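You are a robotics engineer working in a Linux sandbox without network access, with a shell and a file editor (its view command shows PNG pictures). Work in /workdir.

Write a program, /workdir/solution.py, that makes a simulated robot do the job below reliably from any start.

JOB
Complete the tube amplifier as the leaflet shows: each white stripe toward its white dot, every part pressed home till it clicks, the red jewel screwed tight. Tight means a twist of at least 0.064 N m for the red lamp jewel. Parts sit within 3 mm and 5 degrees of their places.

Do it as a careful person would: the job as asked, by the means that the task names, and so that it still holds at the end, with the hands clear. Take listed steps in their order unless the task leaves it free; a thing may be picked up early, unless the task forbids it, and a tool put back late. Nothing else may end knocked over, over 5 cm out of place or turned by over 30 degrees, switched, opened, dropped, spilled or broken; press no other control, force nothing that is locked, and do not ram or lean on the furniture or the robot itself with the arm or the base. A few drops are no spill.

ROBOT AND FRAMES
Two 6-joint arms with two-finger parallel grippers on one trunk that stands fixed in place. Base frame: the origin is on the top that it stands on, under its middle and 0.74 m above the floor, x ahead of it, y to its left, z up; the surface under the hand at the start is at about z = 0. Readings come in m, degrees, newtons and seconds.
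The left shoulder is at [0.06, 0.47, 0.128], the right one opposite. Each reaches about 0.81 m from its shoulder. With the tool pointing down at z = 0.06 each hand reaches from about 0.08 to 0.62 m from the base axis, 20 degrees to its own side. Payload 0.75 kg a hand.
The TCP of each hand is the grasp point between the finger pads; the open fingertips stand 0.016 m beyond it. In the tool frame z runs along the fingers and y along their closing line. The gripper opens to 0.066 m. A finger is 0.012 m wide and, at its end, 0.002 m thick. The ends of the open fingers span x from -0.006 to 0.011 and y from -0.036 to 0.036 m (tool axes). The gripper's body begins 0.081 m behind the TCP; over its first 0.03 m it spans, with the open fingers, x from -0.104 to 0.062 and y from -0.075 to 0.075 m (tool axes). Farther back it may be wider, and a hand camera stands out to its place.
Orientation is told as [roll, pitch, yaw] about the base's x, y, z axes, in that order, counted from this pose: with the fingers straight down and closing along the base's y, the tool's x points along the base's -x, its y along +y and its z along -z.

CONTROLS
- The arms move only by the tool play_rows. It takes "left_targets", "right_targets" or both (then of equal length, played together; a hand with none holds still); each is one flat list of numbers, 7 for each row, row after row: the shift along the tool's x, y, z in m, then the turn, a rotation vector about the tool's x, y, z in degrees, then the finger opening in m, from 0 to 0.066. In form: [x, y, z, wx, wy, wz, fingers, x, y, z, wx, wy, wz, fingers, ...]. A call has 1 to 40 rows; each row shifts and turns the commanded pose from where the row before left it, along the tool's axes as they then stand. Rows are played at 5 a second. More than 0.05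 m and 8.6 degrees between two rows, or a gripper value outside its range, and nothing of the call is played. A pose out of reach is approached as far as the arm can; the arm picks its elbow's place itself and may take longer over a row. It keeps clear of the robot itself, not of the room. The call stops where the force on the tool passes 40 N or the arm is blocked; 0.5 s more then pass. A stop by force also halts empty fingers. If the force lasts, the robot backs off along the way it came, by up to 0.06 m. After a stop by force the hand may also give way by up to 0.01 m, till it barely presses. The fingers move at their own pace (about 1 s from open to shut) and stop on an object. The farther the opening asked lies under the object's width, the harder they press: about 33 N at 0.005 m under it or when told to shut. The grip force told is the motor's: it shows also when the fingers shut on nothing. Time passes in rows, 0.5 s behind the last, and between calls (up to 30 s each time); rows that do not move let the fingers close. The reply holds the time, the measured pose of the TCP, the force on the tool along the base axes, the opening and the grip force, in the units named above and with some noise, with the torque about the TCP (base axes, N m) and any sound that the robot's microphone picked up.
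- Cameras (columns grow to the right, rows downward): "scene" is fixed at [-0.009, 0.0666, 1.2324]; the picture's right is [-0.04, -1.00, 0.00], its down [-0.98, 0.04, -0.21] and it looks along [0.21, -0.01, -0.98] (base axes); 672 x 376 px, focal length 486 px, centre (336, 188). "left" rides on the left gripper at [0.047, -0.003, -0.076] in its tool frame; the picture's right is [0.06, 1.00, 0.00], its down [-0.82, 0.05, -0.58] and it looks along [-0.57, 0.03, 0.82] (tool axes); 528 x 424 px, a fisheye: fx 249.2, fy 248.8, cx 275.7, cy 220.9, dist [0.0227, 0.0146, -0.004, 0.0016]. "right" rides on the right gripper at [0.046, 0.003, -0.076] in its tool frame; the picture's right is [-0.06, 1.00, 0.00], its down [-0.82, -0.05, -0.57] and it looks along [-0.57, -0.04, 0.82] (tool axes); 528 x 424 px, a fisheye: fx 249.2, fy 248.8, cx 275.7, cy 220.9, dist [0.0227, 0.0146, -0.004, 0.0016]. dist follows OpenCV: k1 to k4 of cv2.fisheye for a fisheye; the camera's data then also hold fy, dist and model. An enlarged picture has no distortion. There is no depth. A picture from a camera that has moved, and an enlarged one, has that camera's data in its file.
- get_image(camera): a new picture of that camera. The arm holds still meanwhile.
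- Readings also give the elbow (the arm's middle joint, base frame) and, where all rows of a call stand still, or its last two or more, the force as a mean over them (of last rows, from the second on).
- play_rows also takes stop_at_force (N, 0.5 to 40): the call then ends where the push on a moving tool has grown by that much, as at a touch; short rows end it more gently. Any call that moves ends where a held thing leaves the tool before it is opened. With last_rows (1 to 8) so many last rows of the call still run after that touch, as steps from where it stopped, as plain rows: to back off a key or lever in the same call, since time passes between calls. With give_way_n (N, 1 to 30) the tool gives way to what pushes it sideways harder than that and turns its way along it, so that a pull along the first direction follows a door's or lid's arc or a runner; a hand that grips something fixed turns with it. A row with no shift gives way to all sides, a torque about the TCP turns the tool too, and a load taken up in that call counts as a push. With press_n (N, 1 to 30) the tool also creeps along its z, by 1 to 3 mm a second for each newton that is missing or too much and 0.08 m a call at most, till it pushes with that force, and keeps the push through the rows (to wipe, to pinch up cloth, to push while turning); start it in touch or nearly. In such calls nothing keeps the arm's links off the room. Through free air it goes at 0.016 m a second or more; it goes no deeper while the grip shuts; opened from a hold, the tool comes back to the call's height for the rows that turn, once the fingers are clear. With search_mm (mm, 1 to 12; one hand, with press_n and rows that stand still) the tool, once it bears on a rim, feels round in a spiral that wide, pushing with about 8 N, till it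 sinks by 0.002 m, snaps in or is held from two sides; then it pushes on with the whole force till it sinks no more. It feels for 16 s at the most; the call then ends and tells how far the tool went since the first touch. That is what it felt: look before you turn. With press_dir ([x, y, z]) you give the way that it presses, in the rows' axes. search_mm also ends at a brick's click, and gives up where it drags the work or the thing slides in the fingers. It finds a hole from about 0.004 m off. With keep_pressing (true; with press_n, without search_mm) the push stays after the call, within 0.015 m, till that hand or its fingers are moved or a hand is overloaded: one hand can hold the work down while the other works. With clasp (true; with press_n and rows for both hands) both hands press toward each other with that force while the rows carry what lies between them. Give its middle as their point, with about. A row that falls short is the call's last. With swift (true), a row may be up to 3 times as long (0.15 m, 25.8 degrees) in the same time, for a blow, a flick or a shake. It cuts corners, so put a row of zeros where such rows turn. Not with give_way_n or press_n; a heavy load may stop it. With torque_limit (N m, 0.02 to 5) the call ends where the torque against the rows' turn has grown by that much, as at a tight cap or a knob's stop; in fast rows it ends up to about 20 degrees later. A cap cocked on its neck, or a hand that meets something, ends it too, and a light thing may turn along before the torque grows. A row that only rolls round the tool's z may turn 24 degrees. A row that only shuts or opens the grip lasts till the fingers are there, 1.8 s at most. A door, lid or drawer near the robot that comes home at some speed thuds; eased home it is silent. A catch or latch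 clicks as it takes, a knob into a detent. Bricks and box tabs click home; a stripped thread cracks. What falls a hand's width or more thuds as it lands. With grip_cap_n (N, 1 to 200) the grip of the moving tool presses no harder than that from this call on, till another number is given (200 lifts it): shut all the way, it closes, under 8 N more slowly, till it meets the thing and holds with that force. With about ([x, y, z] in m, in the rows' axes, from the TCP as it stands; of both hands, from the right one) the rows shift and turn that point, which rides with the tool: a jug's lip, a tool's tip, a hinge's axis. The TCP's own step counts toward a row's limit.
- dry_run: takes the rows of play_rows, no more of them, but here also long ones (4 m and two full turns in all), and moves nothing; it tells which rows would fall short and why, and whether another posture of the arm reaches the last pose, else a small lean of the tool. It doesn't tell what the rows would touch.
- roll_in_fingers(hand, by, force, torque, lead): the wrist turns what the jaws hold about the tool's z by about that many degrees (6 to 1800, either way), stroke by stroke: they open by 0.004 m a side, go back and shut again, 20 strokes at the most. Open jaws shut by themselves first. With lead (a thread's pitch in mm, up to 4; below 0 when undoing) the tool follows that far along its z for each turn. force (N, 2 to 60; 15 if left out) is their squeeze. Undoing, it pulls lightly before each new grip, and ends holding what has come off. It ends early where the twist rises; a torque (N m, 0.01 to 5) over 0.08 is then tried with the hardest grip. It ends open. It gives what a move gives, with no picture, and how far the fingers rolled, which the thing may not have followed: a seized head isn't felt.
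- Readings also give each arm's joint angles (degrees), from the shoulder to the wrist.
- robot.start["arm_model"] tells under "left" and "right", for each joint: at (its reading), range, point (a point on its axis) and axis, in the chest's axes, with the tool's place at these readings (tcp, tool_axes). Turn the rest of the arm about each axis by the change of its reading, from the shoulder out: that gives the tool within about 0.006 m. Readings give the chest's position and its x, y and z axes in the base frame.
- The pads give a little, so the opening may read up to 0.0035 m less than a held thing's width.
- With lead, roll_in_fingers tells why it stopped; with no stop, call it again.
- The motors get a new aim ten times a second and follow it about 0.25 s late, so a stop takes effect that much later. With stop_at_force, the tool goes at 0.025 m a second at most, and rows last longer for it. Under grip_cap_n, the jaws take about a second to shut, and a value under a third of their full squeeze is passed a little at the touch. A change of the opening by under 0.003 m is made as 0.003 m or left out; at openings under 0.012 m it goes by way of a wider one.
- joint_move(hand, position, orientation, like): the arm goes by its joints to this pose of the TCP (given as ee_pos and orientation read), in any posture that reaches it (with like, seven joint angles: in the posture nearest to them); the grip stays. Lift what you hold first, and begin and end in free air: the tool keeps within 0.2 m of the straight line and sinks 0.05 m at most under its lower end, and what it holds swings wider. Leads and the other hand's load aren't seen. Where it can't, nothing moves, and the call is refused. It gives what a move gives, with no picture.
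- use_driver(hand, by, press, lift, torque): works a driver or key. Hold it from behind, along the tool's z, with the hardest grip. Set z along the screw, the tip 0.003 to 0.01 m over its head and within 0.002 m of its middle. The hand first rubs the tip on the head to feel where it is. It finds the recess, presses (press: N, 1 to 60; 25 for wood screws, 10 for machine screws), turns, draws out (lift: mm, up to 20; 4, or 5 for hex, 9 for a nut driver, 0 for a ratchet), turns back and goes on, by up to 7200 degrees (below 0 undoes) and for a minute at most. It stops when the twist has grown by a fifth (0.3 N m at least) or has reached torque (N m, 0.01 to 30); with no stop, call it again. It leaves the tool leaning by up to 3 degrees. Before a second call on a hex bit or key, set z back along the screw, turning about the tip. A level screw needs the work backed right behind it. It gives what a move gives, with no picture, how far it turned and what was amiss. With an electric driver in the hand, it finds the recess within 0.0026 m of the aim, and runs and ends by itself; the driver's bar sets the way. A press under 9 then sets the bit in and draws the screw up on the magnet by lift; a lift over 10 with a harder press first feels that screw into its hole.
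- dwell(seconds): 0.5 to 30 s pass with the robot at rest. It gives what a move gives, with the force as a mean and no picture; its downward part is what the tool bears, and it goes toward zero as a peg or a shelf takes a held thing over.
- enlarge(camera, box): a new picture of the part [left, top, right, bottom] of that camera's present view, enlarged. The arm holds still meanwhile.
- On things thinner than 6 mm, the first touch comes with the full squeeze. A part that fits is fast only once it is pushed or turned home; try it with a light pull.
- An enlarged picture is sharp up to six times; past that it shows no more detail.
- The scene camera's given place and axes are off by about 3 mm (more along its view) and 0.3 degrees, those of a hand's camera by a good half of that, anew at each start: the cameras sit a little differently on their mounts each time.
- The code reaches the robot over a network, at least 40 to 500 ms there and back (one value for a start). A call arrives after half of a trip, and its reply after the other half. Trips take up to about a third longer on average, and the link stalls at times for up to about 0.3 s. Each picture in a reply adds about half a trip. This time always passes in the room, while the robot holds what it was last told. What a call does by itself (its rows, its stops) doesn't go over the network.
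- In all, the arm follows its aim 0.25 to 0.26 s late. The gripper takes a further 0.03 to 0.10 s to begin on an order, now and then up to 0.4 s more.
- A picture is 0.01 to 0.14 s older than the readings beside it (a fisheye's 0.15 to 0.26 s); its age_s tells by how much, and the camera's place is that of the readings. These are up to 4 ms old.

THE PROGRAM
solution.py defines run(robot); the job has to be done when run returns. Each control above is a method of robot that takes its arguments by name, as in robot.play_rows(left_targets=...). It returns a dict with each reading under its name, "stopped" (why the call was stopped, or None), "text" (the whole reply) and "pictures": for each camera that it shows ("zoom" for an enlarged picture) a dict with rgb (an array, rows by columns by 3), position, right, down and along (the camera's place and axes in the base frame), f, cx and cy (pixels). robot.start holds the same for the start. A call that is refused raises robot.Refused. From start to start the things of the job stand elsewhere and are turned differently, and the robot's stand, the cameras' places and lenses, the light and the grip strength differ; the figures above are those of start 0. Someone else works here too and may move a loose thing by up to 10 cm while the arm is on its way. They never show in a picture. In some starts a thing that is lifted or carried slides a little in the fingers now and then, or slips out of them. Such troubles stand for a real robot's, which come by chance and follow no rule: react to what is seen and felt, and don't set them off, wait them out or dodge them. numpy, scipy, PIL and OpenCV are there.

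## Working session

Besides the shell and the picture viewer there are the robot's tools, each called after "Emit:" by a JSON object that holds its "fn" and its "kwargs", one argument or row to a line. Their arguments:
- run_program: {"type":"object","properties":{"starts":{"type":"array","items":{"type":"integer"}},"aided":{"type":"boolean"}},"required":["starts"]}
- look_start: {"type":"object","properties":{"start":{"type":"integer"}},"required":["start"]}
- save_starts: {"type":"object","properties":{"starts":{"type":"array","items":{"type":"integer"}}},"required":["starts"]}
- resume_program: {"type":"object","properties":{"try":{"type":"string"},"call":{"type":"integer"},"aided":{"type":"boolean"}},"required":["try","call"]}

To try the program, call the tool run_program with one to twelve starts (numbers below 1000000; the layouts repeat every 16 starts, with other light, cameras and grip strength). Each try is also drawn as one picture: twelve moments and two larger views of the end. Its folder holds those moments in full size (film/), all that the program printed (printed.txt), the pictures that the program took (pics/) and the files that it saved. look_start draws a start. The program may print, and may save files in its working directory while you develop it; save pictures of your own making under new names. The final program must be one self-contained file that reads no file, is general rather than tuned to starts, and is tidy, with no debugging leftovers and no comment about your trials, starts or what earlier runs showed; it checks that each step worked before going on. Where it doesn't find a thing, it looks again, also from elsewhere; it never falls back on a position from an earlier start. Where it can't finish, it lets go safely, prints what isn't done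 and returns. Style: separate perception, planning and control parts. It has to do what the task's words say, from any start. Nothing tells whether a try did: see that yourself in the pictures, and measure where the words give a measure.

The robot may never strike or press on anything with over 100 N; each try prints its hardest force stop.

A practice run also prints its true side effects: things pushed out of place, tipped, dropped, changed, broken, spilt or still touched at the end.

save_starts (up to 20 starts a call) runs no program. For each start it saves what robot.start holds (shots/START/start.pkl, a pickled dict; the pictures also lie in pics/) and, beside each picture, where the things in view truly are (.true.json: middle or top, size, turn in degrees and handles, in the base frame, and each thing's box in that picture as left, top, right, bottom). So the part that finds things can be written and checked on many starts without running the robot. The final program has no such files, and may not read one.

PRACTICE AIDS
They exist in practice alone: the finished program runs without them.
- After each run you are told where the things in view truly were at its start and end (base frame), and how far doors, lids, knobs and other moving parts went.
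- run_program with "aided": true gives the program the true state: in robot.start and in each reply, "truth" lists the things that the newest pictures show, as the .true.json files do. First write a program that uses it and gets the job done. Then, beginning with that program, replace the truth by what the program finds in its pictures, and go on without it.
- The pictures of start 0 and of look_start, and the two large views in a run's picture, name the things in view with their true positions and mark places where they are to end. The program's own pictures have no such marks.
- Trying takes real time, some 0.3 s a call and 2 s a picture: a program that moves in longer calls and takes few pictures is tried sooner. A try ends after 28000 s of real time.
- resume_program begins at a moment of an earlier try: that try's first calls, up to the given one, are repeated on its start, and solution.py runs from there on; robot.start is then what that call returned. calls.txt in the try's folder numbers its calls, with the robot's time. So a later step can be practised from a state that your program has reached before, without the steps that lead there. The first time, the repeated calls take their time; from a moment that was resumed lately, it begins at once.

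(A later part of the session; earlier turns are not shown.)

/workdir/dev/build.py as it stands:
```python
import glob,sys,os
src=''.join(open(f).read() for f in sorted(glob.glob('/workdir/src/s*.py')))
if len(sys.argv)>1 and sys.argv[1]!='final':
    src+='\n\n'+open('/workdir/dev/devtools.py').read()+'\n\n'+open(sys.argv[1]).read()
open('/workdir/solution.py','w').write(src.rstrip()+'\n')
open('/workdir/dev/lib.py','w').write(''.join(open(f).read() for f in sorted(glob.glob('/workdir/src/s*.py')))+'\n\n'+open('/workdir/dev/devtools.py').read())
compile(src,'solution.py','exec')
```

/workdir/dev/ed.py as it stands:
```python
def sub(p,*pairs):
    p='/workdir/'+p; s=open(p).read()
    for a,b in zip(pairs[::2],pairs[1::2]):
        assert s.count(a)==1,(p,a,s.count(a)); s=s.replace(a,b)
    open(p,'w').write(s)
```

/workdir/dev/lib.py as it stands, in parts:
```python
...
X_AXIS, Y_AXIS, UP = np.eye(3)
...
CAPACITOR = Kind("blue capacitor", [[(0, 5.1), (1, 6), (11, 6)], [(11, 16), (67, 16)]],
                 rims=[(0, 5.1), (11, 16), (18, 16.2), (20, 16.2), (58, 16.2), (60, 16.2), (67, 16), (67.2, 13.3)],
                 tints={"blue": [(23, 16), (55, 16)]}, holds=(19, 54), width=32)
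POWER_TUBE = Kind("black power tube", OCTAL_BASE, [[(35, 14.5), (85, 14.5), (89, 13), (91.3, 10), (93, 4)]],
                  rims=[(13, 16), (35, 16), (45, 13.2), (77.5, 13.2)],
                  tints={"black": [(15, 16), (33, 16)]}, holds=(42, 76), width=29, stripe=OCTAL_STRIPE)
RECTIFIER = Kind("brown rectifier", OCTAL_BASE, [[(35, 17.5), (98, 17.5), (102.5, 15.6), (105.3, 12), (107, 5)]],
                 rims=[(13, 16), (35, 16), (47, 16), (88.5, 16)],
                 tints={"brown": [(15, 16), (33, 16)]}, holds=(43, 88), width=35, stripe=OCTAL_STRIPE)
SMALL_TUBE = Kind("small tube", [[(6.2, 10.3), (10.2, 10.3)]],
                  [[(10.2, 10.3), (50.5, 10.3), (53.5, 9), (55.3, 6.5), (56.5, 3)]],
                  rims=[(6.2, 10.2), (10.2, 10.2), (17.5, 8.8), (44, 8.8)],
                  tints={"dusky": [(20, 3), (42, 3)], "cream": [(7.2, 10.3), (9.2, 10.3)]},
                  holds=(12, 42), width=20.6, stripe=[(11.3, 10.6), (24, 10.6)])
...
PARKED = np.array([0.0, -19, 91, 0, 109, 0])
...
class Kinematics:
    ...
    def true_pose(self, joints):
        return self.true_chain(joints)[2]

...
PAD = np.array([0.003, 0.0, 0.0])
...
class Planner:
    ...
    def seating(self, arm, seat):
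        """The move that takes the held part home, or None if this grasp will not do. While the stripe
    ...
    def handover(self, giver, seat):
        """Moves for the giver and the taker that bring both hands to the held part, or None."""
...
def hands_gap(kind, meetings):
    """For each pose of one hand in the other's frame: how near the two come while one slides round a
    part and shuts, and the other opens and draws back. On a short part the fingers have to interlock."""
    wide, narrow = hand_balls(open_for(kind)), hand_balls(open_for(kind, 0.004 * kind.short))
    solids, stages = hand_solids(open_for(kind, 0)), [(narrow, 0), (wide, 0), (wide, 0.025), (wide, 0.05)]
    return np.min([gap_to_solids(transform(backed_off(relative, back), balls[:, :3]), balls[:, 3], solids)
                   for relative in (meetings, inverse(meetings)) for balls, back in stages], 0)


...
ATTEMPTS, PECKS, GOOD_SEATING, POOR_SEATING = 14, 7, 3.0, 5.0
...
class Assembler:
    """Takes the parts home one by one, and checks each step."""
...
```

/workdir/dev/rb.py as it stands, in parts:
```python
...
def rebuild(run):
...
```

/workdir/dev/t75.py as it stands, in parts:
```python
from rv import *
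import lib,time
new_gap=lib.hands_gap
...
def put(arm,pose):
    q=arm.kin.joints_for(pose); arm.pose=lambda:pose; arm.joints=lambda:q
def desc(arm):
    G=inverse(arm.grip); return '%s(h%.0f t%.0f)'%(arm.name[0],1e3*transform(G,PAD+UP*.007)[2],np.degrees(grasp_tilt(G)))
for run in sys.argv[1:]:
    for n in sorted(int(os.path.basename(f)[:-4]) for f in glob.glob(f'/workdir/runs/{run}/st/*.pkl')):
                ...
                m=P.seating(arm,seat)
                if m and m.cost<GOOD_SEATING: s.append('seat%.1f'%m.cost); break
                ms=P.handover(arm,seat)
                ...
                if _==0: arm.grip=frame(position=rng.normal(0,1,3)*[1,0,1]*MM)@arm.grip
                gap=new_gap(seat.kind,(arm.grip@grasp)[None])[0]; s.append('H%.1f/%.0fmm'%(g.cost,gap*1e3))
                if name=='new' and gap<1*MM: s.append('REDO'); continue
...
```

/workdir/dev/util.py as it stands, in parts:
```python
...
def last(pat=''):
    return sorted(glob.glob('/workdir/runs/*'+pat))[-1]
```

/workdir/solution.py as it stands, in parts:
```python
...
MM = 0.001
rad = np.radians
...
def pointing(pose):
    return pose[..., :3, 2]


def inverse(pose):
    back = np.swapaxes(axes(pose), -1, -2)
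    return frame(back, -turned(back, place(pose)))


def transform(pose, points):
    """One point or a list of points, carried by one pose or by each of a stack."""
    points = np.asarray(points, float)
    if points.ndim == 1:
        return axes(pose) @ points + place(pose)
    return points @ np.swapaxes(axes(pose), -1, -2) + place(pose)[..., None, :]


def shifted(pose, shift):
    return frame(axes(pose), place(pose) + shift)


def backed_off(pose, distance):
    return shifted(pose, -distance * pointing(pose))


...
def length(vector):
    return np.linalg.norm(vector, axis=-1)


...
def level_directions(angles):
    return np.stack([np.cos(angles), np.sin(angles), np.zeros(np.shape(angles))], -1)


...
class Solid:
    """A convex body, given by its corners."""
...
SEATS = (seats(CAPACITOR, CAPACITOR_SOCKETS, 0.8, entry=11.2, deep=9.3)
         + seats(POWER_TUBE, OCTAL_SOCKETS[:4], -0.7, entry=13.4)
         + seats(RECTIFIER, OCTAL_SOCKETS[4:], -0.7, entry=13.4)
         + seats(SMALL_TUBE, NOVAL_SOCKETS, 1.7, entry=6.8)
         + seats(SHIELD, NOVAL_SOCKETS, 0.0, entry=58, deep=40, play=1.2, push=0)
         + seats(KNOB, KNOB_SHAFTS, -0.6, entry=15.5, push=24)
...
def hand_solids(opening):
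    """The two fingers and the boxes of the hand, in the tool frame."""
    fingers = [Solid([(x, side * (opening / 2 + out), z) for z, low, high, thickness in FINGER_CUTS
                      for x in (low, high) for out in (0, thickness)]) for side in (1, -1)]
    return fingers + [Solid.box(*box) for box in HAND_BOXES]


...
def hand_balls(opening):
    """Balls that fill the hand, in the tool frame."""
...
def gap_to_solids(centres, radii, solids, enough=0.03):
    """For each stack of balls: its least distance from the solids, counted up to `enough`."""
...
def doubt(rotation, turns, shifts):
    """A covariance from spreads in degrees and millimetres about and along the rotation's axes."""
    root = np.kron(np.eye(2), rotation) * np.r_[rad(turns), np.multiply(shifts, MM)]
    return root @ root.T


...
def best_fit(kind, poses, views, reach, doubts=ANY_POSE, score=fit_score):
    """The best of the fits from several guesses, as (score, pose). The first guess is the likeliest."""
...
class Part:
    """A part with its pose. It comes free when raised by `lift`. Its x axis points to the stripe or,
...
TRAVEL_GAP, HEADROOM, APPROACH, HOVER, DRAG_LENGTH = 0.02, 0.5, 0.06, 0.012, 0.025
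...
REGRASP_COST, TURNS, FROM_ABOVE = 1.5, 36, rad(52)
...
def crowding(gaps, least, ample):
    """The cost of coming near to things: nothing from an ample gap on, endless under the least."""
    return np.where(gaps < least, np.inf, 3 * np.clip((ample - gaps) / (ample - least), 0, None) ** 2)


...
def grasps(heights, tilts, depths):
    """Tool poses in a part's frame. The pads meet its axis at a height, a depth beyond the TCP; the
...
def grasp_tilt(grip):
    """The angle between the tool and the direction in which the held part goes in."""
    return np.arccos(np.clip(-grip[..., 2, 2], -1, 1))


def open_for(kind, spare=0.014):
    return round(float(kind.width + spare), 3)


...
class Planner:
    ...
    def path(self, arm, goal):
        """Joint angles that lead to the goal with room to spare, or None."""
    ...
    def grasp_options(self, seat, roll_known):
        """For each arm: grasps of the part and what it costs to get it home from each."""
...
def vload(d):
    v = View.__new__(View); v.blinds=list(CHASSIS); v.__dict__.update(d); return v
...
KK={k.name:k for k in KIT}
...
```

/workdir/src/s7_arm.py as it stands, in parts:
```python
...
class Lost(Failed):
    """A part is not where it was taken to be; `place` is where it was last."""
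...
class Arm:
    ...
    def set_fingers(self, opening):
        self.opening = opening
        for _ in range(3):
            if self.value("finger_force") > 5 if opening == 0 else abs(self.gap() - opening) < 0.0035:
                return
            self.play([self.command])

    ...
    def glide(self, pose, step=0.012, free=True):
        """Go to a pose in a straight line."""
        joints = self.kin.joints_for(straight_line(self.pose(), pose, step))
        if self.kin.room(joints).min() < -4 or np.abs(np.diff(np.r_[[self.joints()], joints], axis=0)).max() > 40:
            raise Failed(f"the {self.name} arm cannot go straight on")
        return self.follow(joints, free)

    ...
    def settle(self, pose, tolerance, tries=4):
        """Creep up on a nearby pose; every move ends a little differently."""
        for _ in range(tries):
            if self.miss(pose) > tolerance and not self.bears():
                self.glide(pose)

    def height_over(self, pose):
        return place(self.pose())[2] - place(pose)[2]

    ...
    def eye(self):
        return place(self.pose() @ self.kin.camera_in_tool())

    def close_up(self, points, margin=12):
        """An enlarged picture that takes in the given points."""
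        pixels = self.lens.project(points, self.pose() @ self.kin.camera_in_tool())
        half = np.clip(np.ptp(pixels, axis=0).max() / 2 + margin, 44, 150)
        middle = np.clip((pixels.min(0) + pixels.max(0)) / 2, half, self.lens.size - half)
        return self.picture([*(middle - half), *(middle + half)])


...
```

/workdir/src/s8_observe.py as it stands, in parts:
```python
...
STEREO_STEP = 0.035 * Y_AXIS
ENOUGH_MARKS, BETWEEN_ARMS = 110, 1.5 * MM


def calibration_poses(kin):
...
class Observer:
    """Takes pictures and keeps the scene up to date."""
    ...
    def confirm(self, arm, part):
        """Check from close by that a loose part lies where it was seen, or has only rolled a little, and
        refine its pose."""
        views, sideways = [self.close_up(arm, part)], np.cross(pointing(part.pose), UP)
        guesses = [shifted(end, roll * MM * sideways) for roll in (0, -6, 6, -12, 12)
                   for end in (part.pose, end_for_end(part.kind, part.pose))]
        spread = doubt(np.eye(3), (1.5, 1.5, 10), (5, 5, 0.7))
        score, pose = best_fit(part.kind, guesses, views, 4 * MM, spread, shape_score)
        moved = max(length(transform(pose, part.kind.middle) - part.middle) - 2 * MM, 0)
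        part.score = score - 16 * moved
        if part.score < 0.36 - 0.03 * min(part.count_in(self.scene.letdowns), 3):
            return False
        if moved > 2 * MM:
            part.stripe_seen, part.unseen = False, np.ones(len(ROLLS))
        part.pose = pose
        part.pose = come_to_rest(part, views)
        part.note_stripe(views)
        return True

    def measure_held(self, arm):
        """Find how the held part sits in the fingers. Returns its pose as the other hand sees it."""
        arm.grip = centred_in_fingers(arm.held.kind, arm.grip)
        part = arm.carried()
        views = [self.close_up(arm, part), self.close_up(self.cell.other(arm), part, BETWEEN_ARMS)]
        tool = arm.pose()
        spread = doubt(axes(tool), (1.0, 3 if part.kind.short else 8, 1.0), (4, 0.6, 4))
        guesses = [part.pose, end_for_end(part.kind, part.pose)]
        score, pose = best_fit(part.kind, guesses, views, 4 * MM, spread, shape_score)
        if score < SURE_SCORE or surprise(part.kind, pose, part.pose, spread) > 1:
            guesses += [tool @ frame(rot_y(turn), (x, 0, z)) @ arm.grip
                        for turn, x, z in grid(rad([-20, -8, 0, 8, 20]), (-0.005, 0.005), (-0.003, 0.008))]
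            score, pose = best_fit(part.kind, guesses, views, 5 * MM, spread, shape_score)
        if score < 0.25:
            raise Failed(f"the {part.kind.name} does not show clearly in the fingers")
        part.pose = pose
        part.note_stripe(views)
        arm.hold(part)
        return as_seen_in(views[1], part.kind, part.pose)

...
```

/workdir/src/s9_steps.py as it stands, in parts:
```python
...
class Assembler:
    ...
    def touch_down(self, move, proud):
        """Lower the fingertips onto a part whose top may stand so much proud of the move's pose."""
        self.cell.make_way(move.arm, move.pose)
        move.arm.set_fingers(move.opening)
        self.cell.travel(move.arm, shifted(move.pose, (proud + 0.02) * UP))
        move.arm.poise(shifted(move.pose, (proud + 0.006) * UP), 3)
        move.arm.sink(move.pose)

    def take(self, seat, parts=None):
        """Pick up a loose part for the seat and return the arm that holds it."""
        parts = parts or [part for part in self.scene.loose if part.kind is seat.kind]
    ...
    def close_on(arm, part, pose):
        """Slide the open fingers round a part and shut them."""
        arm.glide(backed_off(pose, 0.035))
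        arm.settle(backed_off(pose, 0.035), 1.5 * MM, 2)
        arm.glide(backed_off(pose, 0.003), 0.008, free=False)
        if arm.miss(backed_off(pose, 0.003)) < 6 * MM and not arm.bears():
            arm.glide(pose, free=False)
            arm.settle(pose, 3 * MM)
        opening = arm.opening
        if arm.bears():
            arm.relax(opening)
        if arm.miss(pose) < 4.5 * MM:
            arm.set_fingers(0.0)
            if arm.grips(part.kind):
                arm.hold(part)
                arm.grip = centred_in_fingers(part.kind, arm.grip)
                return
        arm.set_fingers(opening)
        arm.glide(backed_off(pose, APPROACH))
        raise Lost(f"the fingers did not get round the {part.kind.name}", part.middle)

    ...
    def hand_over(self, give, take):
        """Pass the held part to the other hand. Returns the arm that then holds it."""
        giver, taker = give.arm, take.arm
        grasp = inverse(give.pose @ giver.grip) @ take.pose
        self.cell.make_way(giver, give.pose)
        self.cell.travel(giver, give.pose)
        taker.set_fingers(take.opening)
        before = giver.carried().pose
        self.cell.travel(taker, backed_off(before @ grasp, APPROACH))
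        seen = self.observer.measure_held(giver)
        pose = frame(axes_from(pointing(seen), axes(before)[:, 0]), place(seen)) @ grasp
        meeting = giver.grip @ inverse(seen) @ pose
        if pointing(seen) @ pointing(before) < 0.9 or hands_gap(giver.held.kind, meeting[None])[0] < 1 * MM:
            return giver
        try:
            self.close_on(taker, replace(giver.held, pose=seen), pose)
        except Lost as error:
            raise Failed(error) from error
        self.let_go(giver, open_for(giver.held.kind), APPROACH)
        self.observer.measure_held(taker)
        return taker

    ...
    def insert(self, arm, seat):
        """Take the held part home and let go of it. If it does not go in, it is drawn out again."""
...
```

```bash
cd /workdir && cp dev/final_v2.py solution.py && python3 - <<'EOF'
import sys; sys.path.insert(0,'dev')
from ed import sub
sub('src/s7_arm.py','''    def height_over(self, pose):
''','''    def edge_up(self, pose):
        """Come to stand right before a grasp."""
        self.glide(backed_off(pose, 0.035))
        self.settle(backed_off(pose, 0.035), 1.5 * MM, 2)

    def height_over(self, pose):
''')
sub('src/s9_steps.py','''        arm.glide(backed_off(pose, 0.035))
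        arm.settle(backed_off(pose, 0.035), 1.5 * MM, 2)
        arm.glide(backed_off(pose, 0.003), 0.008''','''        arm.glide(backed_off(pose, 0.003), 0.008''',
'''        arm.set_fingers(move.opening)
        return move
''','''        arm.set_fingers(move.opening)
        arm.edge_up(move.pose)
        if not self.observer.still_there(arm, part):
            arm.glide(backed_off(move.pose, APPROACH))
            raise Lost(f"the {part.kind.name} has moved", part.middle)
        return move
''',
'''            return giver
        try:
''','''            return giver
        taker.edge_up(pose)
        try:
''')
sub('src/s8_observe.py','''        spread = doubt(np.eye(3), (1.5, 1.5, 10), (5, 5, 0.7))
        score, pose = best_fit(part.kind, guesses, views, 4 * MM, spread, shape_score)
        moved''','''        score, pose = best_fit(part.kind, guesses, views, 4 * MM, ON_THE_TABLE, shape_score)
        moved''',
'''    def measure_held(self, arm):
''','''    def still_there(self, arm, part):
        """A last look before the fingers go round a loose part: on its shoulder they would flick it away."""
        score, pose = best_fit(part.kind, [part.pose], [self.close_up(arm, part)], 3 * MM, ON_THE_TABLE, shape_score)
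        return score > 0.7 * part.score and length(transform(pose, part.kind.middle) - part.middle) < 4 * MM

    def measure_held(self, arm):
''',
'''ENOUGH_MARKS, BETWEEN_ARMS = 110, 1.5 * MM
''','''ENOUGH_MARKS, BETWEEN_ARMS = 110, 1.5 * MM
ON_THE_TABLE = doubt(np.eye(3), (1.5, 1.5, 10), (5, 5, 0.7))
''')
EOF
python3 dev/build.py final; cp dev/final_v2.py solution.py
cat > dev/t76.py <<'EOF'
from rv import *
import collections
rng=np.random.default_rng(0); acc=collections.defaultdict(list); ratios=[]
for f in sorted(glob.glob('/workdir/runs/040_*/last.pkl')):
    for d in pickle.load(open(f,'rb')):
        v=vload(dict(d['view'],rgb=cv2.imdecode(d['view']['rgb'],1))); v.blinds=[Solid(*s) for s in d['blinds']]; k=KK[d['kind']]
        O=Observer.__new__(Observer); O.close_up=lambda *a:v
        p=Part(k,d['pose'],d['score']); ok=O.still_there(None,p); acc[0].append(ok)
        if not ok: print(f[-20:],k.name,'rejected'); continue
        for dist in (2,3,5,7,10,15,25):
            a=rng.uniform(0,6.28); q=Part(k,shifted(d['pose'],dist*MM*level_directions(a)),d['score']); r=O.still_there(None,q); acc[dist].append(r)
            if r and dist>5: print('  accepted',k.name,dist,'along axis %.2f'%abs(pointing(q.pose)@level_directions(a)))
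for k,v in acc.items(): print(k,len(v),np.sum(v))
EOF
cat > dev/t77.py <<'EOF'
from rb import *
cell=rebuild('036_start183'); Lf,Rt=cell.arms; P=cell.planner
def gap(kind,meetings,spare):
    wide,narrow=hand_balls(open_for(kind)),hand_balls(open_for(kind,spare)); solids=hand_solids(open_for(kind,0))
    return np.min([gap_to_solids(transform(backed_off(r,b),B[:,:3]),B[:,3],solids) for r in (meetings,inverse(meetings)) for B,b in ((narrow,0),(wide,0),(wide,.025),(wide,.05))],0)
for si in (13,16):
    seat=SEATS[si]; kind=seat.kind; poses,costs=P.grasp_options(seat,False)[Lf]
    fin=np.flatnonzero(np.isfinite(costs)&(grasp_tilt(poses)<FROM_ABOVE)); fin=fin[np.argsort(costs[fin])][:900]
    for tilt in (105,120,135,150,180):
        M=inverse(grasps([kind.holds[1]],rad([tilt]),[0.0095])[0][7])@poses[fin]; row=[]
        for spare in (0.014,0.008,0.004,0):
            g=gap(kind,M,spare); c=costs[fin]+crowding(g,.002,.012); b=np.argsort(c)[:60:3]; b=b[np.isfinite(c[b])]
            row.append('%.0f: c%.1f g%.1f n%d shut[%s]'%(spare*1e3,c.min(),1e3*g[np.argmin(c)],np.isfinite(c).sum(),' '.join('%.0f'%(1e3*x) for x in (np.percentile(gap(kind,M[b],0),[0,50]) if len(b) else []))))
        print(kind.name,tilt,' | '.join(row),flush=True)
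EOF
cd dev; export OMP_NUM_THREADS=1 OPENBLAS_NUM_THREADS=1; python3 t76.py > /tmp/a.out & python3 t77.py; wait; cat /tmp/a.out
```

```text
pointer knob 105 14: c3.7 g2.3 n6 shut[2 2] | 8: c3.7 g2.3 n6 shut[2 2] | 4: c3.7 g2.3 n6 shut[2 2] | 0: c3.7 g2.3 n6 shut[2 2]
pointer knob 120 14: c2.8 g4.0 n18 shut[2 3] | 8: c2.8 g4.0 n18 shut[2 3] | 4: c2.8 g4.0 n16 shut[2 3] | 0: c2.8 g4.0 n14 shut[2 3]
pointer knob 135 14: c2.1 g5.5 n44 shut[0 2] | 8: c2.4 g4.8 n34 shut[0 2] | 4: c2.8 g4.0 n28 shut[1 3] | 0: c2.8 g4.0 n24 shut[2 3]
pointer knob 150 14: c1.8 g6.3 n82 shut[0 3] | 8: c2.1 g5.5 n62 shut[1 3] | 4: c2.1 g5.5 n56 shut[2 3] | 0: c2.8 g4.0 n54 shut[2 3]
pointer knob 180 14: c1.0 g9.7 n120 shut[-1 3] | 8: c1.7 g6.8 n98 shut[-0 3] | 4: c1.8 g6.4 n88 shut[2 4] | 0: c2.1 g5.5 n82 shut[2 3]
red jewel 105 14: cinf g1.0 n0 shut[] | 8: cinf g1.0 n0 shut[] | 4: cinf g1.0 n0 shut[] | 0: cinf g0.8 n0 shut[]
red jewel 120 14: cinf g1.0 n0 shut[] | 8: cinf g1.0 n0 shut[] | 4: cinf g1.0 n0 shut[] | 0: cinf g1.0 n0 shut[]
red jewel 135 14: c3.2 g2.5 n12 shut[-0 1] | 8: c3.2 g2.5 n6 shut[0 1] | 4: c3.3 g2.2 n2 shut[1 1] | 0: cinf g1.2 n0 shut[]
red jewel 150 14: c2.5 g3.8 n22 shut[0 1] | 8: c3.2 g2.5 n10 shut[1 1] | 4: c3.2 g2.5 n6 shut[2 2] | 0: cinf g1.7 n0 shut[]
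red jewel 180 14: c1.3 g6.8 n70 shut[-3 1] | 8: c2.4 g4.0 n36 shut[1 2] | 4: c2.6 g3.5 n24 shut[1 2] | 0: c3.2 g2.5 n10 shut[2 2]
040_start10/last.pkl pointer knob rejected
  accepted black power tube 7 along axis 0.00
  accepted black power tube 7 along axis 0.00
  accepted blue capacitor 10 along axis 0.93
/040_start7/last.pkl pointer knob rejected
  accepted black power tube 7 along axis 0.01
0 117 115
2 115 115
3 115 115
5 115 5
7 115 3
10 115 1
15 115 0
25 115 0
```

```bash
cd /workdir && python3 - <<'EOF'
import sys; sys.path.insert(0,'dev')
from ed import sub
sub('src/s6_plan.py','''    part and shuts, and the other opens and draws back. On a short part the fingers have to interlock."""
    wide, narrow = hand_balls(open_for(kind)), hand_balls(open_for(kind, 0.004 * kind.short))
    solids, stages = hand_solids(open_for(kind, 0)), [(narrow, 0), (wide, 0), (wide, 0.025), (wide, 0.05)]
    return np.min([gap_to_solids(transform(backed_off(relative, back), balls[:, :3]), balls[:, 3], solids)
                   for relative in (meetings, inverse(meetings)) for balls, back in stages], 0)
''','''    part and shuts, and the other opens and draws back. On a short part the shut fingers interlock."""
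    wide, shut = open_for(kind), open_for(kind, 0)
    stages = [(hand_balls(wide), back) for back in (0, 0.025, 0.05)] + [(hand_balls(shut), 0)] * (not kind.short)
    return np.min([gap_to_solids(transform(backed_off(relative, back), balls[:, :3]), balls[:, 3], hand_solids(shut))
                   for relative in (meetings, inverse(meetings)) for balls, back in stages], 0)
''')
EOF
python3 dev/build.py final; python3 dev/lint.py | grep -v "unused local"; cp dev/final_v2.py solution.py
cat > dev/t78.py <<'EOF'
from rb import *
import lib
exec(open('t75.py').read().split('for run in')[0].split('import lib,time')[1])
run='036_start183'; cell=rebuild(run); Lf,Rt=cell.arms; P=cell.planner; sc=cell.scene; seat=SEATS[9]; A=Assembler(cell,None)
sc.loose=[p for p in sc.loose if p.kind not in (CAPACITOR,POWER_TUBE,RECTIFIER,SMALL_TUBE)]
for s in SEATS[:9]: sc.seated[s]=Part(s.kind,s.pose.copy(),stripe_seen=True)
for known in (False,True):
  for arm0 in cell.arms:
    for h,tilt,depth in ((.012,120,.010),(.012,90,.010),(.0195,90,.010),(.027,90,.01),(.042,90,.01),(.042,120,.01)):
        for a in cell.arms: a.held=None; put(a,a.kin.true_pose(PARKED))
        arm=arm0; part=Part(SMALL_TUBE,np.eye(4),stripe_seen=known); arm.held=part; arm.grip=inverse(grasps([h],rad([tilt]),[depth])[0][np.random.randint(36)]); s=[desc(arm)]
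        for _ in range(5):
            m=P.seating(arm,seat)
            if m and m.cost<GOOD_SEATING: s.append('seat%.1f'%m.cost); break
            ms=P.handover(arm,seat)
            if m and m.cost<(ms[0].cost if ms else POOR_SEATING): s.append('seat%.1f'%m.cost); break
            if not ms: s.append('PUT'); break
            g,t=ms; grasp=inverse(g.pose@arm.grip)@t.pose; s.append('H%.1f/%.0fmm'%(g.cost,1e3*hands_gap(seat.kind,(arm.grip@grasp)[None])[0]))
            put(t.arm,t.pose); t.arm.held=part; t.arm.grip=inverse(grasp); arm.held=None; put(arm,backed_off(g.pose,APPROACH)); arm=t.arm; s.append(desc(arm))
        print(known,' '.join(s),flush=True)
EOF
cd dev; python3 t78.py
```

```text
unused globals ['_', 'run']
unknown attrs []
stored never read []
long lines [] total 2787
False l(h10 t120) PUT
False l(h12 t90) PUT
False l(h20 t90) PUT
False l(h27 t90) PUT
False l(h42 t90) H4.7/7mm r(h13 t105) H2.1/8mm l(h38 t0) seat0.0
False l(h41 t120) PUT
False r(h11 t120) H2.4/9mm l(h38 t8) seat0.2
False r(h12 t90) H2.3/8mm l(h38 t0) seat0.0
False r(h20 t90) H4.0/3mm l(h38 t0) seat0.0
False r(h27 t90) PUT
False r(h42 t90) PUT
False r(h41 t120) PUT
True l(h10 t120) PUT
True l(h12 t90) PUT
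True l(h20 t90) PUT
True l(h27 t90) PUT
True l(h42 t90) H4.6/7mm r(h13 t105) H2.0/8mm l(h38 t0) seat0.0
True l(h41 t120) PUT
True r(h11 t120) H1.8/9mm l(h38 t0) seat0.0
True r(h12 t90) H2.0/8mm l(h38 t8) seat0.2
True r(h20 t90) H3.7/3mm l(h38 t0) seat0.0
True r(h27 t90) PUT
True r(h42 t90) PUT
True r(h41 t120) PUT
```

```bash
cd /workdir/dev && cat > t79.py <<'EOF'
exec(open('t78.py').read().split('for known in')[0])
for known in (False,True):
    O=P.grasp_options(seat,known)
    for a in cell.arms:
        poses,costs=O[a]; t=np.degrees(grasp_tilt(poses)); f=t<42
        print(known,a.name,'final best %.2f'%costs[f].min(),'tilt %.0f'%t[f][np.argmin(costs[f])],'n',np.isfinite(costs[f]).sum(),'others',np.sort(costs[~f])[[0,100,900]].round(2))
    poses,costs=O[Rt]; fin=np.flatnonzero(np.isfinite(costs)); fin=fin[np.argsort(costs[fin])]
    for h,tilt in ((.012,120),(.012,90),(.0195,90)):
        M=inverse(grasps([h],rad([tilt]),[.01])[0][0])@poses[fin]; g=np.concatenate([hands_gap(SMALL_TUBE,M[i:i+500]) for i in range(0,len(M),500)]); c=costs[fin]+crowding(g,.002,.012); b=np.argsort(c)[:40:5]
        print('  ',h,tilt,len(fin),[(int(i),round(c[i],1),round(g[i]*1e3),round(np.degrees(grasp_tilt(poses[fin[i]]))),round(1e3*transform(poses[fin[i]],PAD+UP*.007)[2])) for i in b])
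EOF
python3 t79.py
```

```text
False left final best 0.35 tilt 0 n 396 others [3.35 3.38 3.94]
False right final best 8.11 tilt 32 n 144 others [1.86 2.01 2.74]
   0.012 120 10224 [(4240, np.float64(5.2), 6, 60, 29), (4060, np.float64(5.4), 5, 60, 27), (2070, np.float64(5.7), 3, 60, 25), (4244, np.float64(5.8), 4, 60, 29), (4325, np.float64(5.9), 4, 75, 28), (2980, np.float64(5.9), 3, 60, 27), (3044, np.float64(6.0), 3, 75, 27), (4001, np.float64(6.0), 4, 60, 27)]
   0.012 90 10224 [(5777, np.float64(7.8), 2, 45, 29), (6071, np.float64(8.8), 7, 32, 39), (6052, np.float64(9.0), 6, 32, 39), (6078, np.float64(9.2), 6, 32, 39), (6057, np.float64(9.4), 5, 32, 39), (6056, np.float64(9.6), 5, 32, 39), (6065, np.float64(9.8), 4, 32, 39), (6086, np.float64(10.2), 8, 32, 39)]
   0.0195 90 10224 [(6061, np.float64(11.1), 2, 32, 39), (6557, np.float64(12.4), 6, 90, 42), (6299, np.float64(12.5), 5, 90, 42), (6570, np.float64(12.7), 5, 90, 42), (7469, np.float64(12.7), 7, 75, 43), (6135, np.float64(12.8), 3, 40, 39), (7578, np.float64(12.9), 6, 90, 42), (6157, np.float64(13.0), 3, 40, 39)]
True left final best 0.00 tilt 0 n 297 others [3.01 3.03 3.59]
True right final best 4.08 tilt 32 n 20 others [1.51 1.66 2.39]
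   0.012 120 10100 [(5112, np.float64(4.1), 11, 32, 39), (3023, np.float64(4.8), 4, 60, 27), (3021, np.float64(5.1), 4, 60, 27), (4564, np.float64(5.4), 5, 45, 27), (4055, np.float64(5.5), 4, 60, 27), (6051, np.float64(5.5), 11, 32, 39), (4275, np.float64(5.6), 4, 60, 29), (3073, np.float64(5.6), 3, 75, 27)]
   0.012 90 10100 [(5112, np.float64(5.8), 4, 32, 39), (6055, np.float64(7.0), 7, 32, 39), (6173, np.float64(7.1), 12, 90, 42), (6101, np.float64(7.1), 11, 75, 41), (6053, np.float64(7.2), 5, 32, 39), (6155, np.float64(7.3), 10, 90, 42), (6100, np.float64(7.3), 9, 75, 41), (6405, np.float64(7.3), 12, 75, 42)]
   0.0195 90 10100 [(6491, np.float64(8.2), 7, 90, 42), (6179, np.float64(8.5), 5, 90, 42), (6355, np.float64(8.7), 5, 75, 42), (6412, np.float64(8.7), 5, 75, 42), (6443, np.float64(8.9), 5, 90, 42), (7306, np.float64(8.9), 6, 75, 43), (6354, np.float64(9.0), 5, 75, 42), (6405, np.float64(9.0), 5, 75, 42)]
```

```bash
cd /workdir && echo "{'fails':14,'att':8,7:dict(seats=[9,13,14,15]),0:dict(seats=[0,7,16])}" > dev/cfg.txt && python3 dev/build.py dev/h5.py
```

```text
(no output)
```

Emit:
{"fn": "run_program", "kwargs": {
  "starts": [7,0]
}}

```text
start 7: the program ran to its end; ended at 428 s after 306 calls; force stops 0; side effects: none; picture: runs/041_start7/film.png
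truly, at the start (base frame, m): amplifier chassis middle [0.347, 0.13, 0.069], turned -90.0 degrees; small tube middle [0.137, -0.012, 0.01], turned -25.0 degrees; small tube middle [0.405, -0.214, 0.02], turned 179.0 degrees; blue capacitor middle [0.173, 0.321, 0.016], turned 100.0 degrees; blue capacitor middle [0.449, 0.507, 0.025], turned 48.0 degrees; brown rectifier tube middle [0.185, 0.591, 0.017], turned -154.0 degrees; black power tube middle [0.335, 0.375, 0.058], turned -113.0 degrees; black power tube middle [0.447, 0.433, 0.024], turned 77.0 degrees; black power tube middle [0.209, 0.444, 0.024], turned 168.0 degrees; black power tube middle [0.534, 0.187, 0.015], turned 63.0 degrees; tube shield middle [0.215, 0.09, 0.022], turned -5.0 degrees; tube shield middle [0.3, -0.185, 0.04], turned -78.0 degrees; tube shield middle [0.406, -0.263, 0.022], turned -5.0 degrees; pointer knob middle [0.28, -0.119, 0.019], turned -145.0 degrees; pointer knob middle [0.138, -0.267, 0.01], turned -75.0 degrees; pointer knob middle [0.469, -0.232, 0.019], turned 19.0 degrees
truly, at the end (base frame, m): amplifier chassis middle [0.347, 0.13, 0.069], turned -90.0 degrees; small tube middle [0.278, 0.17, 0.087], turned -90.0 degrees; small tube middle [0.498, -0.019, 0.01], turned -34.0 degrees; small tube middle [0.404, -0.214, 0.02], turned -179.0 degrees; blue capacitor middle [0.173, 0.321, 0.016], turned 100.0 degrees; blue capacitor middle [0.449, 0.507, 0.025], turned 48.0 degrees; brown rectifier tube middle [0.185, 0.591, 0.017], turned -154.0 degrees; black power tube middle [0.335, 0.375, 0.058], turned -113.0 degrees; black power tube middle [0.447, 0.433, 0.024], turned 77.0 degrees; black power tube middle [0.209, 0.444, 0.024], turned 168.0 degrees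; black power tube middle [0.534, 0.187, 0.015], turned 63.0 degrees; tube shield middle [0.215, 0.09, 0.022], turned -5.0 degrees; tube shield middle [0.3, -0.185, 0.04], turned -78.0 degrees; tube shield middle [0.406, -0.263, 0.022], turned -5.0 degrees; pointer knob middle [0.281, 0.024, 0.067], turned -90.0 degrees; pointer knob middle [0.281, 0.07, 0.067], turned -90.0 degrees
small tube 3: the small tube has moved

start 0: the program ran to its end; ended at 653 s after 356 calls; force stops 0; side effects: none; picture: runs/041_start0/film.png
truly, at the start (base frame, m): amplifier chassis middle [0.347, 0.13, 0.069], turned -90.0 degrees; small tube middle [0.173, 0.185, 0.01], turned 176.0 degrees; small tube middle [0.423, -0.124, 0.019], turned 173.0 degrees; small tube middle [0.39, -0.264, 0.019], turned -166.0 degrees; blue capacitor middle [0.167, 0.306, 0.016], turned 72.0 degrees; blue capacitor middle [0.213, 0.445, 0.025], turned -9.0 degrees; brown rectifier tube middle [0.196, 0.585, 0.017], turned 96.0 degrees; black power tube middle [0.335, 0.375, 0.058], turned -113.0 degrees; black power tube middle [0.398, 0.461, 0.024], turned -62.0 degrees; black power tube middle [0.375, 0.527, 0.025], turned 114.0 degrees; black power tube middle [0.287, 0.508, 0.024], turned -22.0 degrees; tube shield middle [0.171, -0.059, 0.013], turned -14.0 degrees; tube shield middle [0.3, -0.185, 0.04], turned -78.0 degrees; tube shield middle [0.251, -0.204, 0.022], turned -39.0 degrees; pointer knob middle [0.163, -0.112, 0.01], turned 112.0 degrees; pointer knob middle [0.094, -0.193, 0.01], turned 91.0 degrees
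truly, at the end (base frame, m): amplifier chassis middle [0.347, 0.13, 0.069], turned -90.0 degrees; small tube middle [0.173, 0.185, 0.01], turned 176.0 degrees; small tube middle [0.278, 0.278, 0.087], turned -90.0 degrees; small tube middle [0.39, -0.264, 0.019], turned -166.0 degrees; blue capacitor middle [0.417, 0.118, 0.092], turned 24.0 degrees; blue capacitor middle [0.213, 0.445, 0.025], turned -9.0 degrees; brown rectifier tube middle [0.196, 0.585, 0.017], turned 96.0 degrees; black power tube middle [0.335, 0.375, 0.058], turned -113.0 degrees; black power tube middle [0.398, 0.461, 0.025], turned -62.0 degrees; black power tube middle [0.375, 0.526, 0.025], turned 143.0 degrees; black power tube middle [0.287, 0.508, 0.024], turned -22.0 degrees; tube shield middle [0.171, -0.059, 0.013], turned -14.0 degrees; tube shield middle [0.3, -0.185, 0.04], turned -78.0 degrees; tube shield middle [0.251, -0.204, 0.022], turned -39.0 degrees; pointer knob middle [0.163, -0.112, 0.01], turned 112.0 degrees; pointer knob middle [0.094, -0.193, 0.01], turned 91.0 degrees
```

```bash
cd /workdir && cp dev/final_v2.py solution.py; grep -v "^    #" runs/041_start7/log.txt | awk '/FILL.*pointer knob 1/{exit} 1' | cut -c1-230 | grep -v "LEAN\|POISE\|SINK"; echo; grep -v "^    #" runs/041_start0/log.txt | awk '/FILL.*red jewel/{p=1} p' | cut -c1-200 | grep -v "LEAN\|POISE\|SINK\|STROKE"
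```

```text
FILL@4 t7 9 small tube 3 attempt 1
TAKE@4 t7 
  confirm@8 small tube r=True score [0.63] moved [0.4 0.1 -0.0] turn [-68.2 -148.6 0.0] at [-198.6 -115.5 10.0] axis [-23.9 -52.1] roll -24.6 known 0 stripes ['146:0.05'] cpu 0.3
!! take@12 Lost: the small tube has moved
FILL@12 t19 9 small tube 3 attempt 2
SURVEY@12 t19 (array([[-0.345 , -0.2812],
       [-0.0704, -0.0012]]),)
LISTED cpu 8 views 22 shiet 0.64 [-131.2 -39.2 22.2]; tubes 0.53 [-195.3 -69.5 10.0]
TAKE@59 t77 
  confirm@62 small tube r=True score [0.64] moved [0.0 -0.3 0.0] turn [-0.0 0.0 0.3] at [-186.9 -42.8 10.0] axis [-17.0 -54.7] roll -17.2 known 0 stripes ['160:0.16'] cpu 0.2
CLOSE_ON@66 t95 right tilt 90 at [-191.8 -58.5 20.0] q[80. 46. 58. -1. 77.  9.]
LIFT@69 t99 
REGRASP_FOR@72 t102 
HAND_OVER@72 t102 cost 4.1
  measure_held@79 small tube r=ok score [0.58 0.56] moved [-0.7 -0.3 -0.3] turn [-0.3 0.0 0.2] grip [11.9 -0.3 10.0] axis [57.3 -0.2] known 0 stripes ['173:0.03', '0:0.00'] cpu 0.2
CLOSE_ON@82 t120 left tilt 0 at [-103.8 -142.2 133.1] q[ 52.  26.  88.  56.  68. 147.]
  measure_held@91 small tube r=ok score [0.53 0.57] moved [-0.2 -0.3 -0.6] turn [-0.1 -0.1 0.1] grip [3.1 0.1 15.8] axis [0.1 0.1] known 0 stripes ['0:0.00', '-99:0.04'] cpu 0.2
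LINE_UP@91 t129 
  measure_held@98 small tube r=ok score [0.5  0.48] moved [-0.1 0.4 -2.1] turn [-0.1 0.3 92.3] grip [2.6 0.1 18.1] axis [-0.4 -0.2] known 2 stripes ['0:0.00', '0:0.40'] cpu 0.2
  measure_held@102 small tube r=ok score [0.54 0.5 ] moved [-0.5 0.4 -0.0] turn [-0.3 0.0 -2.7] grip [3.2 0.5 17.6] axis [-0.1 -0.0] known 2 stripes ['0:0.00', '-0:1.42'] cpu 0.2
FEEL_IN@102 t145 tilt 0.1 q[ 54.   7. 102.  -3.  74.  14.]
PRESS@109 t154 
CHECK@114 t159 
  measure_at_rest@117 small tube r=0.637 score [0.57 0.6 ] moved [-0.0 -0.4 0.1] turn [-0.3 0.1 -1.7] at [-68.4 40.4 57.4] axis [-0.1 0.1] roll -1.8 known 2 stripes ['0:0.00', '-0:1.30'] cpu 0.2

FILL@149 t240 16 red jewel attempt 1
TAKE@149 t240 
  confirm@153 red jewel r=True score [0.53] moved [0.3 1.3 -0.0] turn [-0.0 -0.0 0.9] at [134.0 -227.0 9.9] axis [57.3 -2.3] roll -92.1 known 0 stripes [] cpu 0.2
CLOSE_ON@158 t256 right tilt 90 at [140.5 -227.2 19.4] q[  40.   50.   51.    3.   79. -140.]
LIFT@161 t261 
REGRASP_FOR@164 t265 
PUT_DOWN@164 t265 
TAKE@168 t276 
  confirm@174 red jewel r=True score [0.6] moved [0.2 -0.2 -1.4] turn [3.2 2.2 0.8] at [-203.1 -61.4 9.9] axis [32.3 -47.3] roll -145.8 known 0 stripes [] cpu 0.2
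CLOSE_ON@180 t296 left tilt 135 at [-200.0 -65.2 18.7] q[  86.   12.  135. -110.   22.  135.]
LIFT@183 t301 
PUT_DOWN@186 t305 
TAKE@190 t314 
  confirm@193 red jewel r=True score [0.61] moved [0.7 -0.2 -0.5] turn [0.7 2.1 0.3] at [-262.2 -5.7 9.9] axis [54.0 -19.0] roll 70.8 known 0 stripes [] cpu 0.2
CLOSE_ON@196 t320 left tilt 135 at [-257.7 -7.6 18.7] q[108.  16. 127. -57.  57. 129.]
LIFT@199 t325 
HAND_OVER@202 t329 cost 4.6
  measure_held@209 red jewel r=ok score [0.46 0.53] moved [0.4 0.2 -0.3] turn [0.1 -0.0 0.1] grip [1.5 0.6 9.3] axis [-40.4 0.1] known 0 stripes [] cpu 0.2
CLOSE_ON@211 t353 right tilt 0 at [-150.0 -158.5 119.7] q[  82.    6.  135. -136.   37. -144.]
  measure_held@220 red jewel r=ok score [0.42 0.57] moved [0.5 0.4 0.2] turn [-0.0 0.2 0.4] grip [4.4 0.3 7.0] axis [-0.9 -0.1] known 0 stripes [] cpu 0.1
LINE_UP@220 t364 
  measure_held@232 red jewel r=ok score [0.45 0.41] moved [-0.8 0.1 0.8] turn [-0.1 -0.3 0.0] grip [5.0 0.3 6.8] axis [-0.7 0.0] known 0 stripes [] cpu 0.2
FEEL_IN@232 t399 tilt 0.7 q[63. 28. 74.  2. 77. 61.]
PRESS@244 t413 
CHECK@246 t416 
  measure_at_rest@249 red jewel r=0.689 score [0.6  0.56] moved [0.3 0.0 0.3] turn [-0.6 -0.2 -0.0] at [-71.7 -156.6 59.8] axis [-0.4 -0.0] roll 0.1 known 0 stripes [] cpu 0.1
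SCREW_TIGHT@249 t417 
  measure_at_rest@353 red jewel r=0.711 score [0.63 0.57] moved [0.3 0.2 -0.5] turn [-0.1 -0.7 0.0] at [-71.5 -156.8 56.5] axis [-0.7 0.1] roll 0.0 known 0 stripes [] cpu 0.1
CLEAR_HANDS@353 t638 
END t 652.4 calls 356 cpu 21.803080451 rss 150
```

```bash
cd /workdir && python3 dev/build.py final && python3 dev/lint.py | grep -v "unused local"; cp solution.py dev/final_v3.py; cp -r src src_ctx13a; diff dev/final_v2.py solution.py; df -h /workdir | tail -1
```

```text
unused globals ['_', 'run']
unknown attrs []
stored never read []
long lines [] total 2787
1730d1729
<         opening, closed = open_for(kind), open_for(kind, 0)
1737,1740c1736,1737
<         meetings, balls = giver.grip @ options[0][finite], hand_balls(opening)
<         gaps = [gap_to_solids(transform(backed_off(relative, back), balls[:, :3]), balls[:, 3], hand_solids(closed))
<                 for relative in (meetings, inverse(meetings)) for back in (0, 0.025, 0.05)]
<         costs = options[1][finite] + crowding(np.min(gaps, 0), 0.002, 0.012)
---
>         meetings = giver.grip @ options[0][finite]
>         costs = options[1][finite] + crowding(hands_gap(kind, meetings), 0.002, 0.012)
1758c1755
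<         solids = self.scene.solids() + [CLUTTER]
---
>         solids, balls = self.scene.solids() + [CLUTTER], hand_balls(open_for(kind))
1770c1767,1776
<                 Move(taker, takes[best], opening, cost))
---
>                 Move(taker, takes[best], open_for(kind), cost))
> 
> 
> def hands_gap(kind, meetings):
>     """For each pose of one hand in the other's frame: how near the two come while one slides round a
>     part and shuts, and the other opens and draws back. On a short part the shut fingers interlock."""
>     wide, shut = open_for(kind), open_for(kind, 0)
>     stages = [(hand_balls(wide), back) for back in (0, 0.025, 0.05)] + [(hand_balls(shut), 0)] * (not kind.short)
>     return np.min([gap_to_solids(transform(backed_off(relative, back), balls[:, :3]), balls[:, 3], hand_solids(shut))
>                    for relative in (meetings, inverse(meetings)) for balls, back in stages], 0)
1870c1876
<         return -4.5 * MM < self.gap() - kind.width < 3.5 * MM
---
>         return -4.5 * MM < self.gap() - kind.width < 1.8 * MM
1993a2000,2004
>     def edge_up(self, pose):
>         """Come to stand right before a grasp."""
>         self.glide(backed_off(pose, 0.035))
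>         self.settle(backed_off(pose, 0.035), 1.5 * MM, 2)
> 
2141a2153
> ON_THE_TABLE = doubt(np.eye(3), (1.5, 1.5, 10), (5, 5, 0.7))
2287,2288c2299
<         spread = doubt(np.eye(3), (1.5, 1.5, 10), (5, 5, 0.7))
<         score, pose = best_fit(part.kind, guesses, views, 4 * MM, spread, shape_score)
---
>         score, pose = best_fit(part.kind, guesses, views, 4 * MM, ON_THE_TABLE, shape_score)
2299a2311,2315
>     def still_there(self, arm, part):
>         """A last look before the fingers go round a loose part: on its shoulder they would flick it away."""
>         score, pose = best_fit(part.kind, [part.pose], [self.close_up(arm, part)], 3 * MM, ON_THE_TABLE, shape_score)
>         return score > 0.7 * part.score and length(transform(pose, part.kind.middle) - part.middle) < 4 * MM
> 
2503a2520,2523
>         arm.edge_up(move.pose)
>         if not self.observer.still_there(arm, part):
>             arm.glide(backed_off(move.pose, APPROACH))
>             raise Lost(f"the {part.kind.name} has moved", part.middle)
2509,2510d2528
<         arm.glide(backed_off(pose, 0.035))
<         arm.settle(backed_off(pose, 0.035), 1.5 * MM, 2)
2570c2588,2590
<         if pointing(seen) @ pointing(before) < 0.9:
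---
>         pose = frame(axes_from(pointing(seen), axes(before)[:, 0]), place(seen)) @ grasp
>         meeting = giver.grip @ inverse(seen) @ pose
>         if pointing(seen) @ pointing(before) < 0.9 or hands_gap(giver.held.kind, meeting[None])[0] < 1 * MM:
2572c2592
<         unrolled = frame(axes_from(pointing(seen), axes(before)[:, 0]), place(seen))
---
>         taker.edge_up(pose)
2574c2594
<             self.close_on(taker, replace(giver.held, pose=seen), unrolled @ grasp)
---
>             self.close_on(taker, replace(giver.held, pose=seen), pose)
/dev/vda        252G  5.8G   76G   8% /
```

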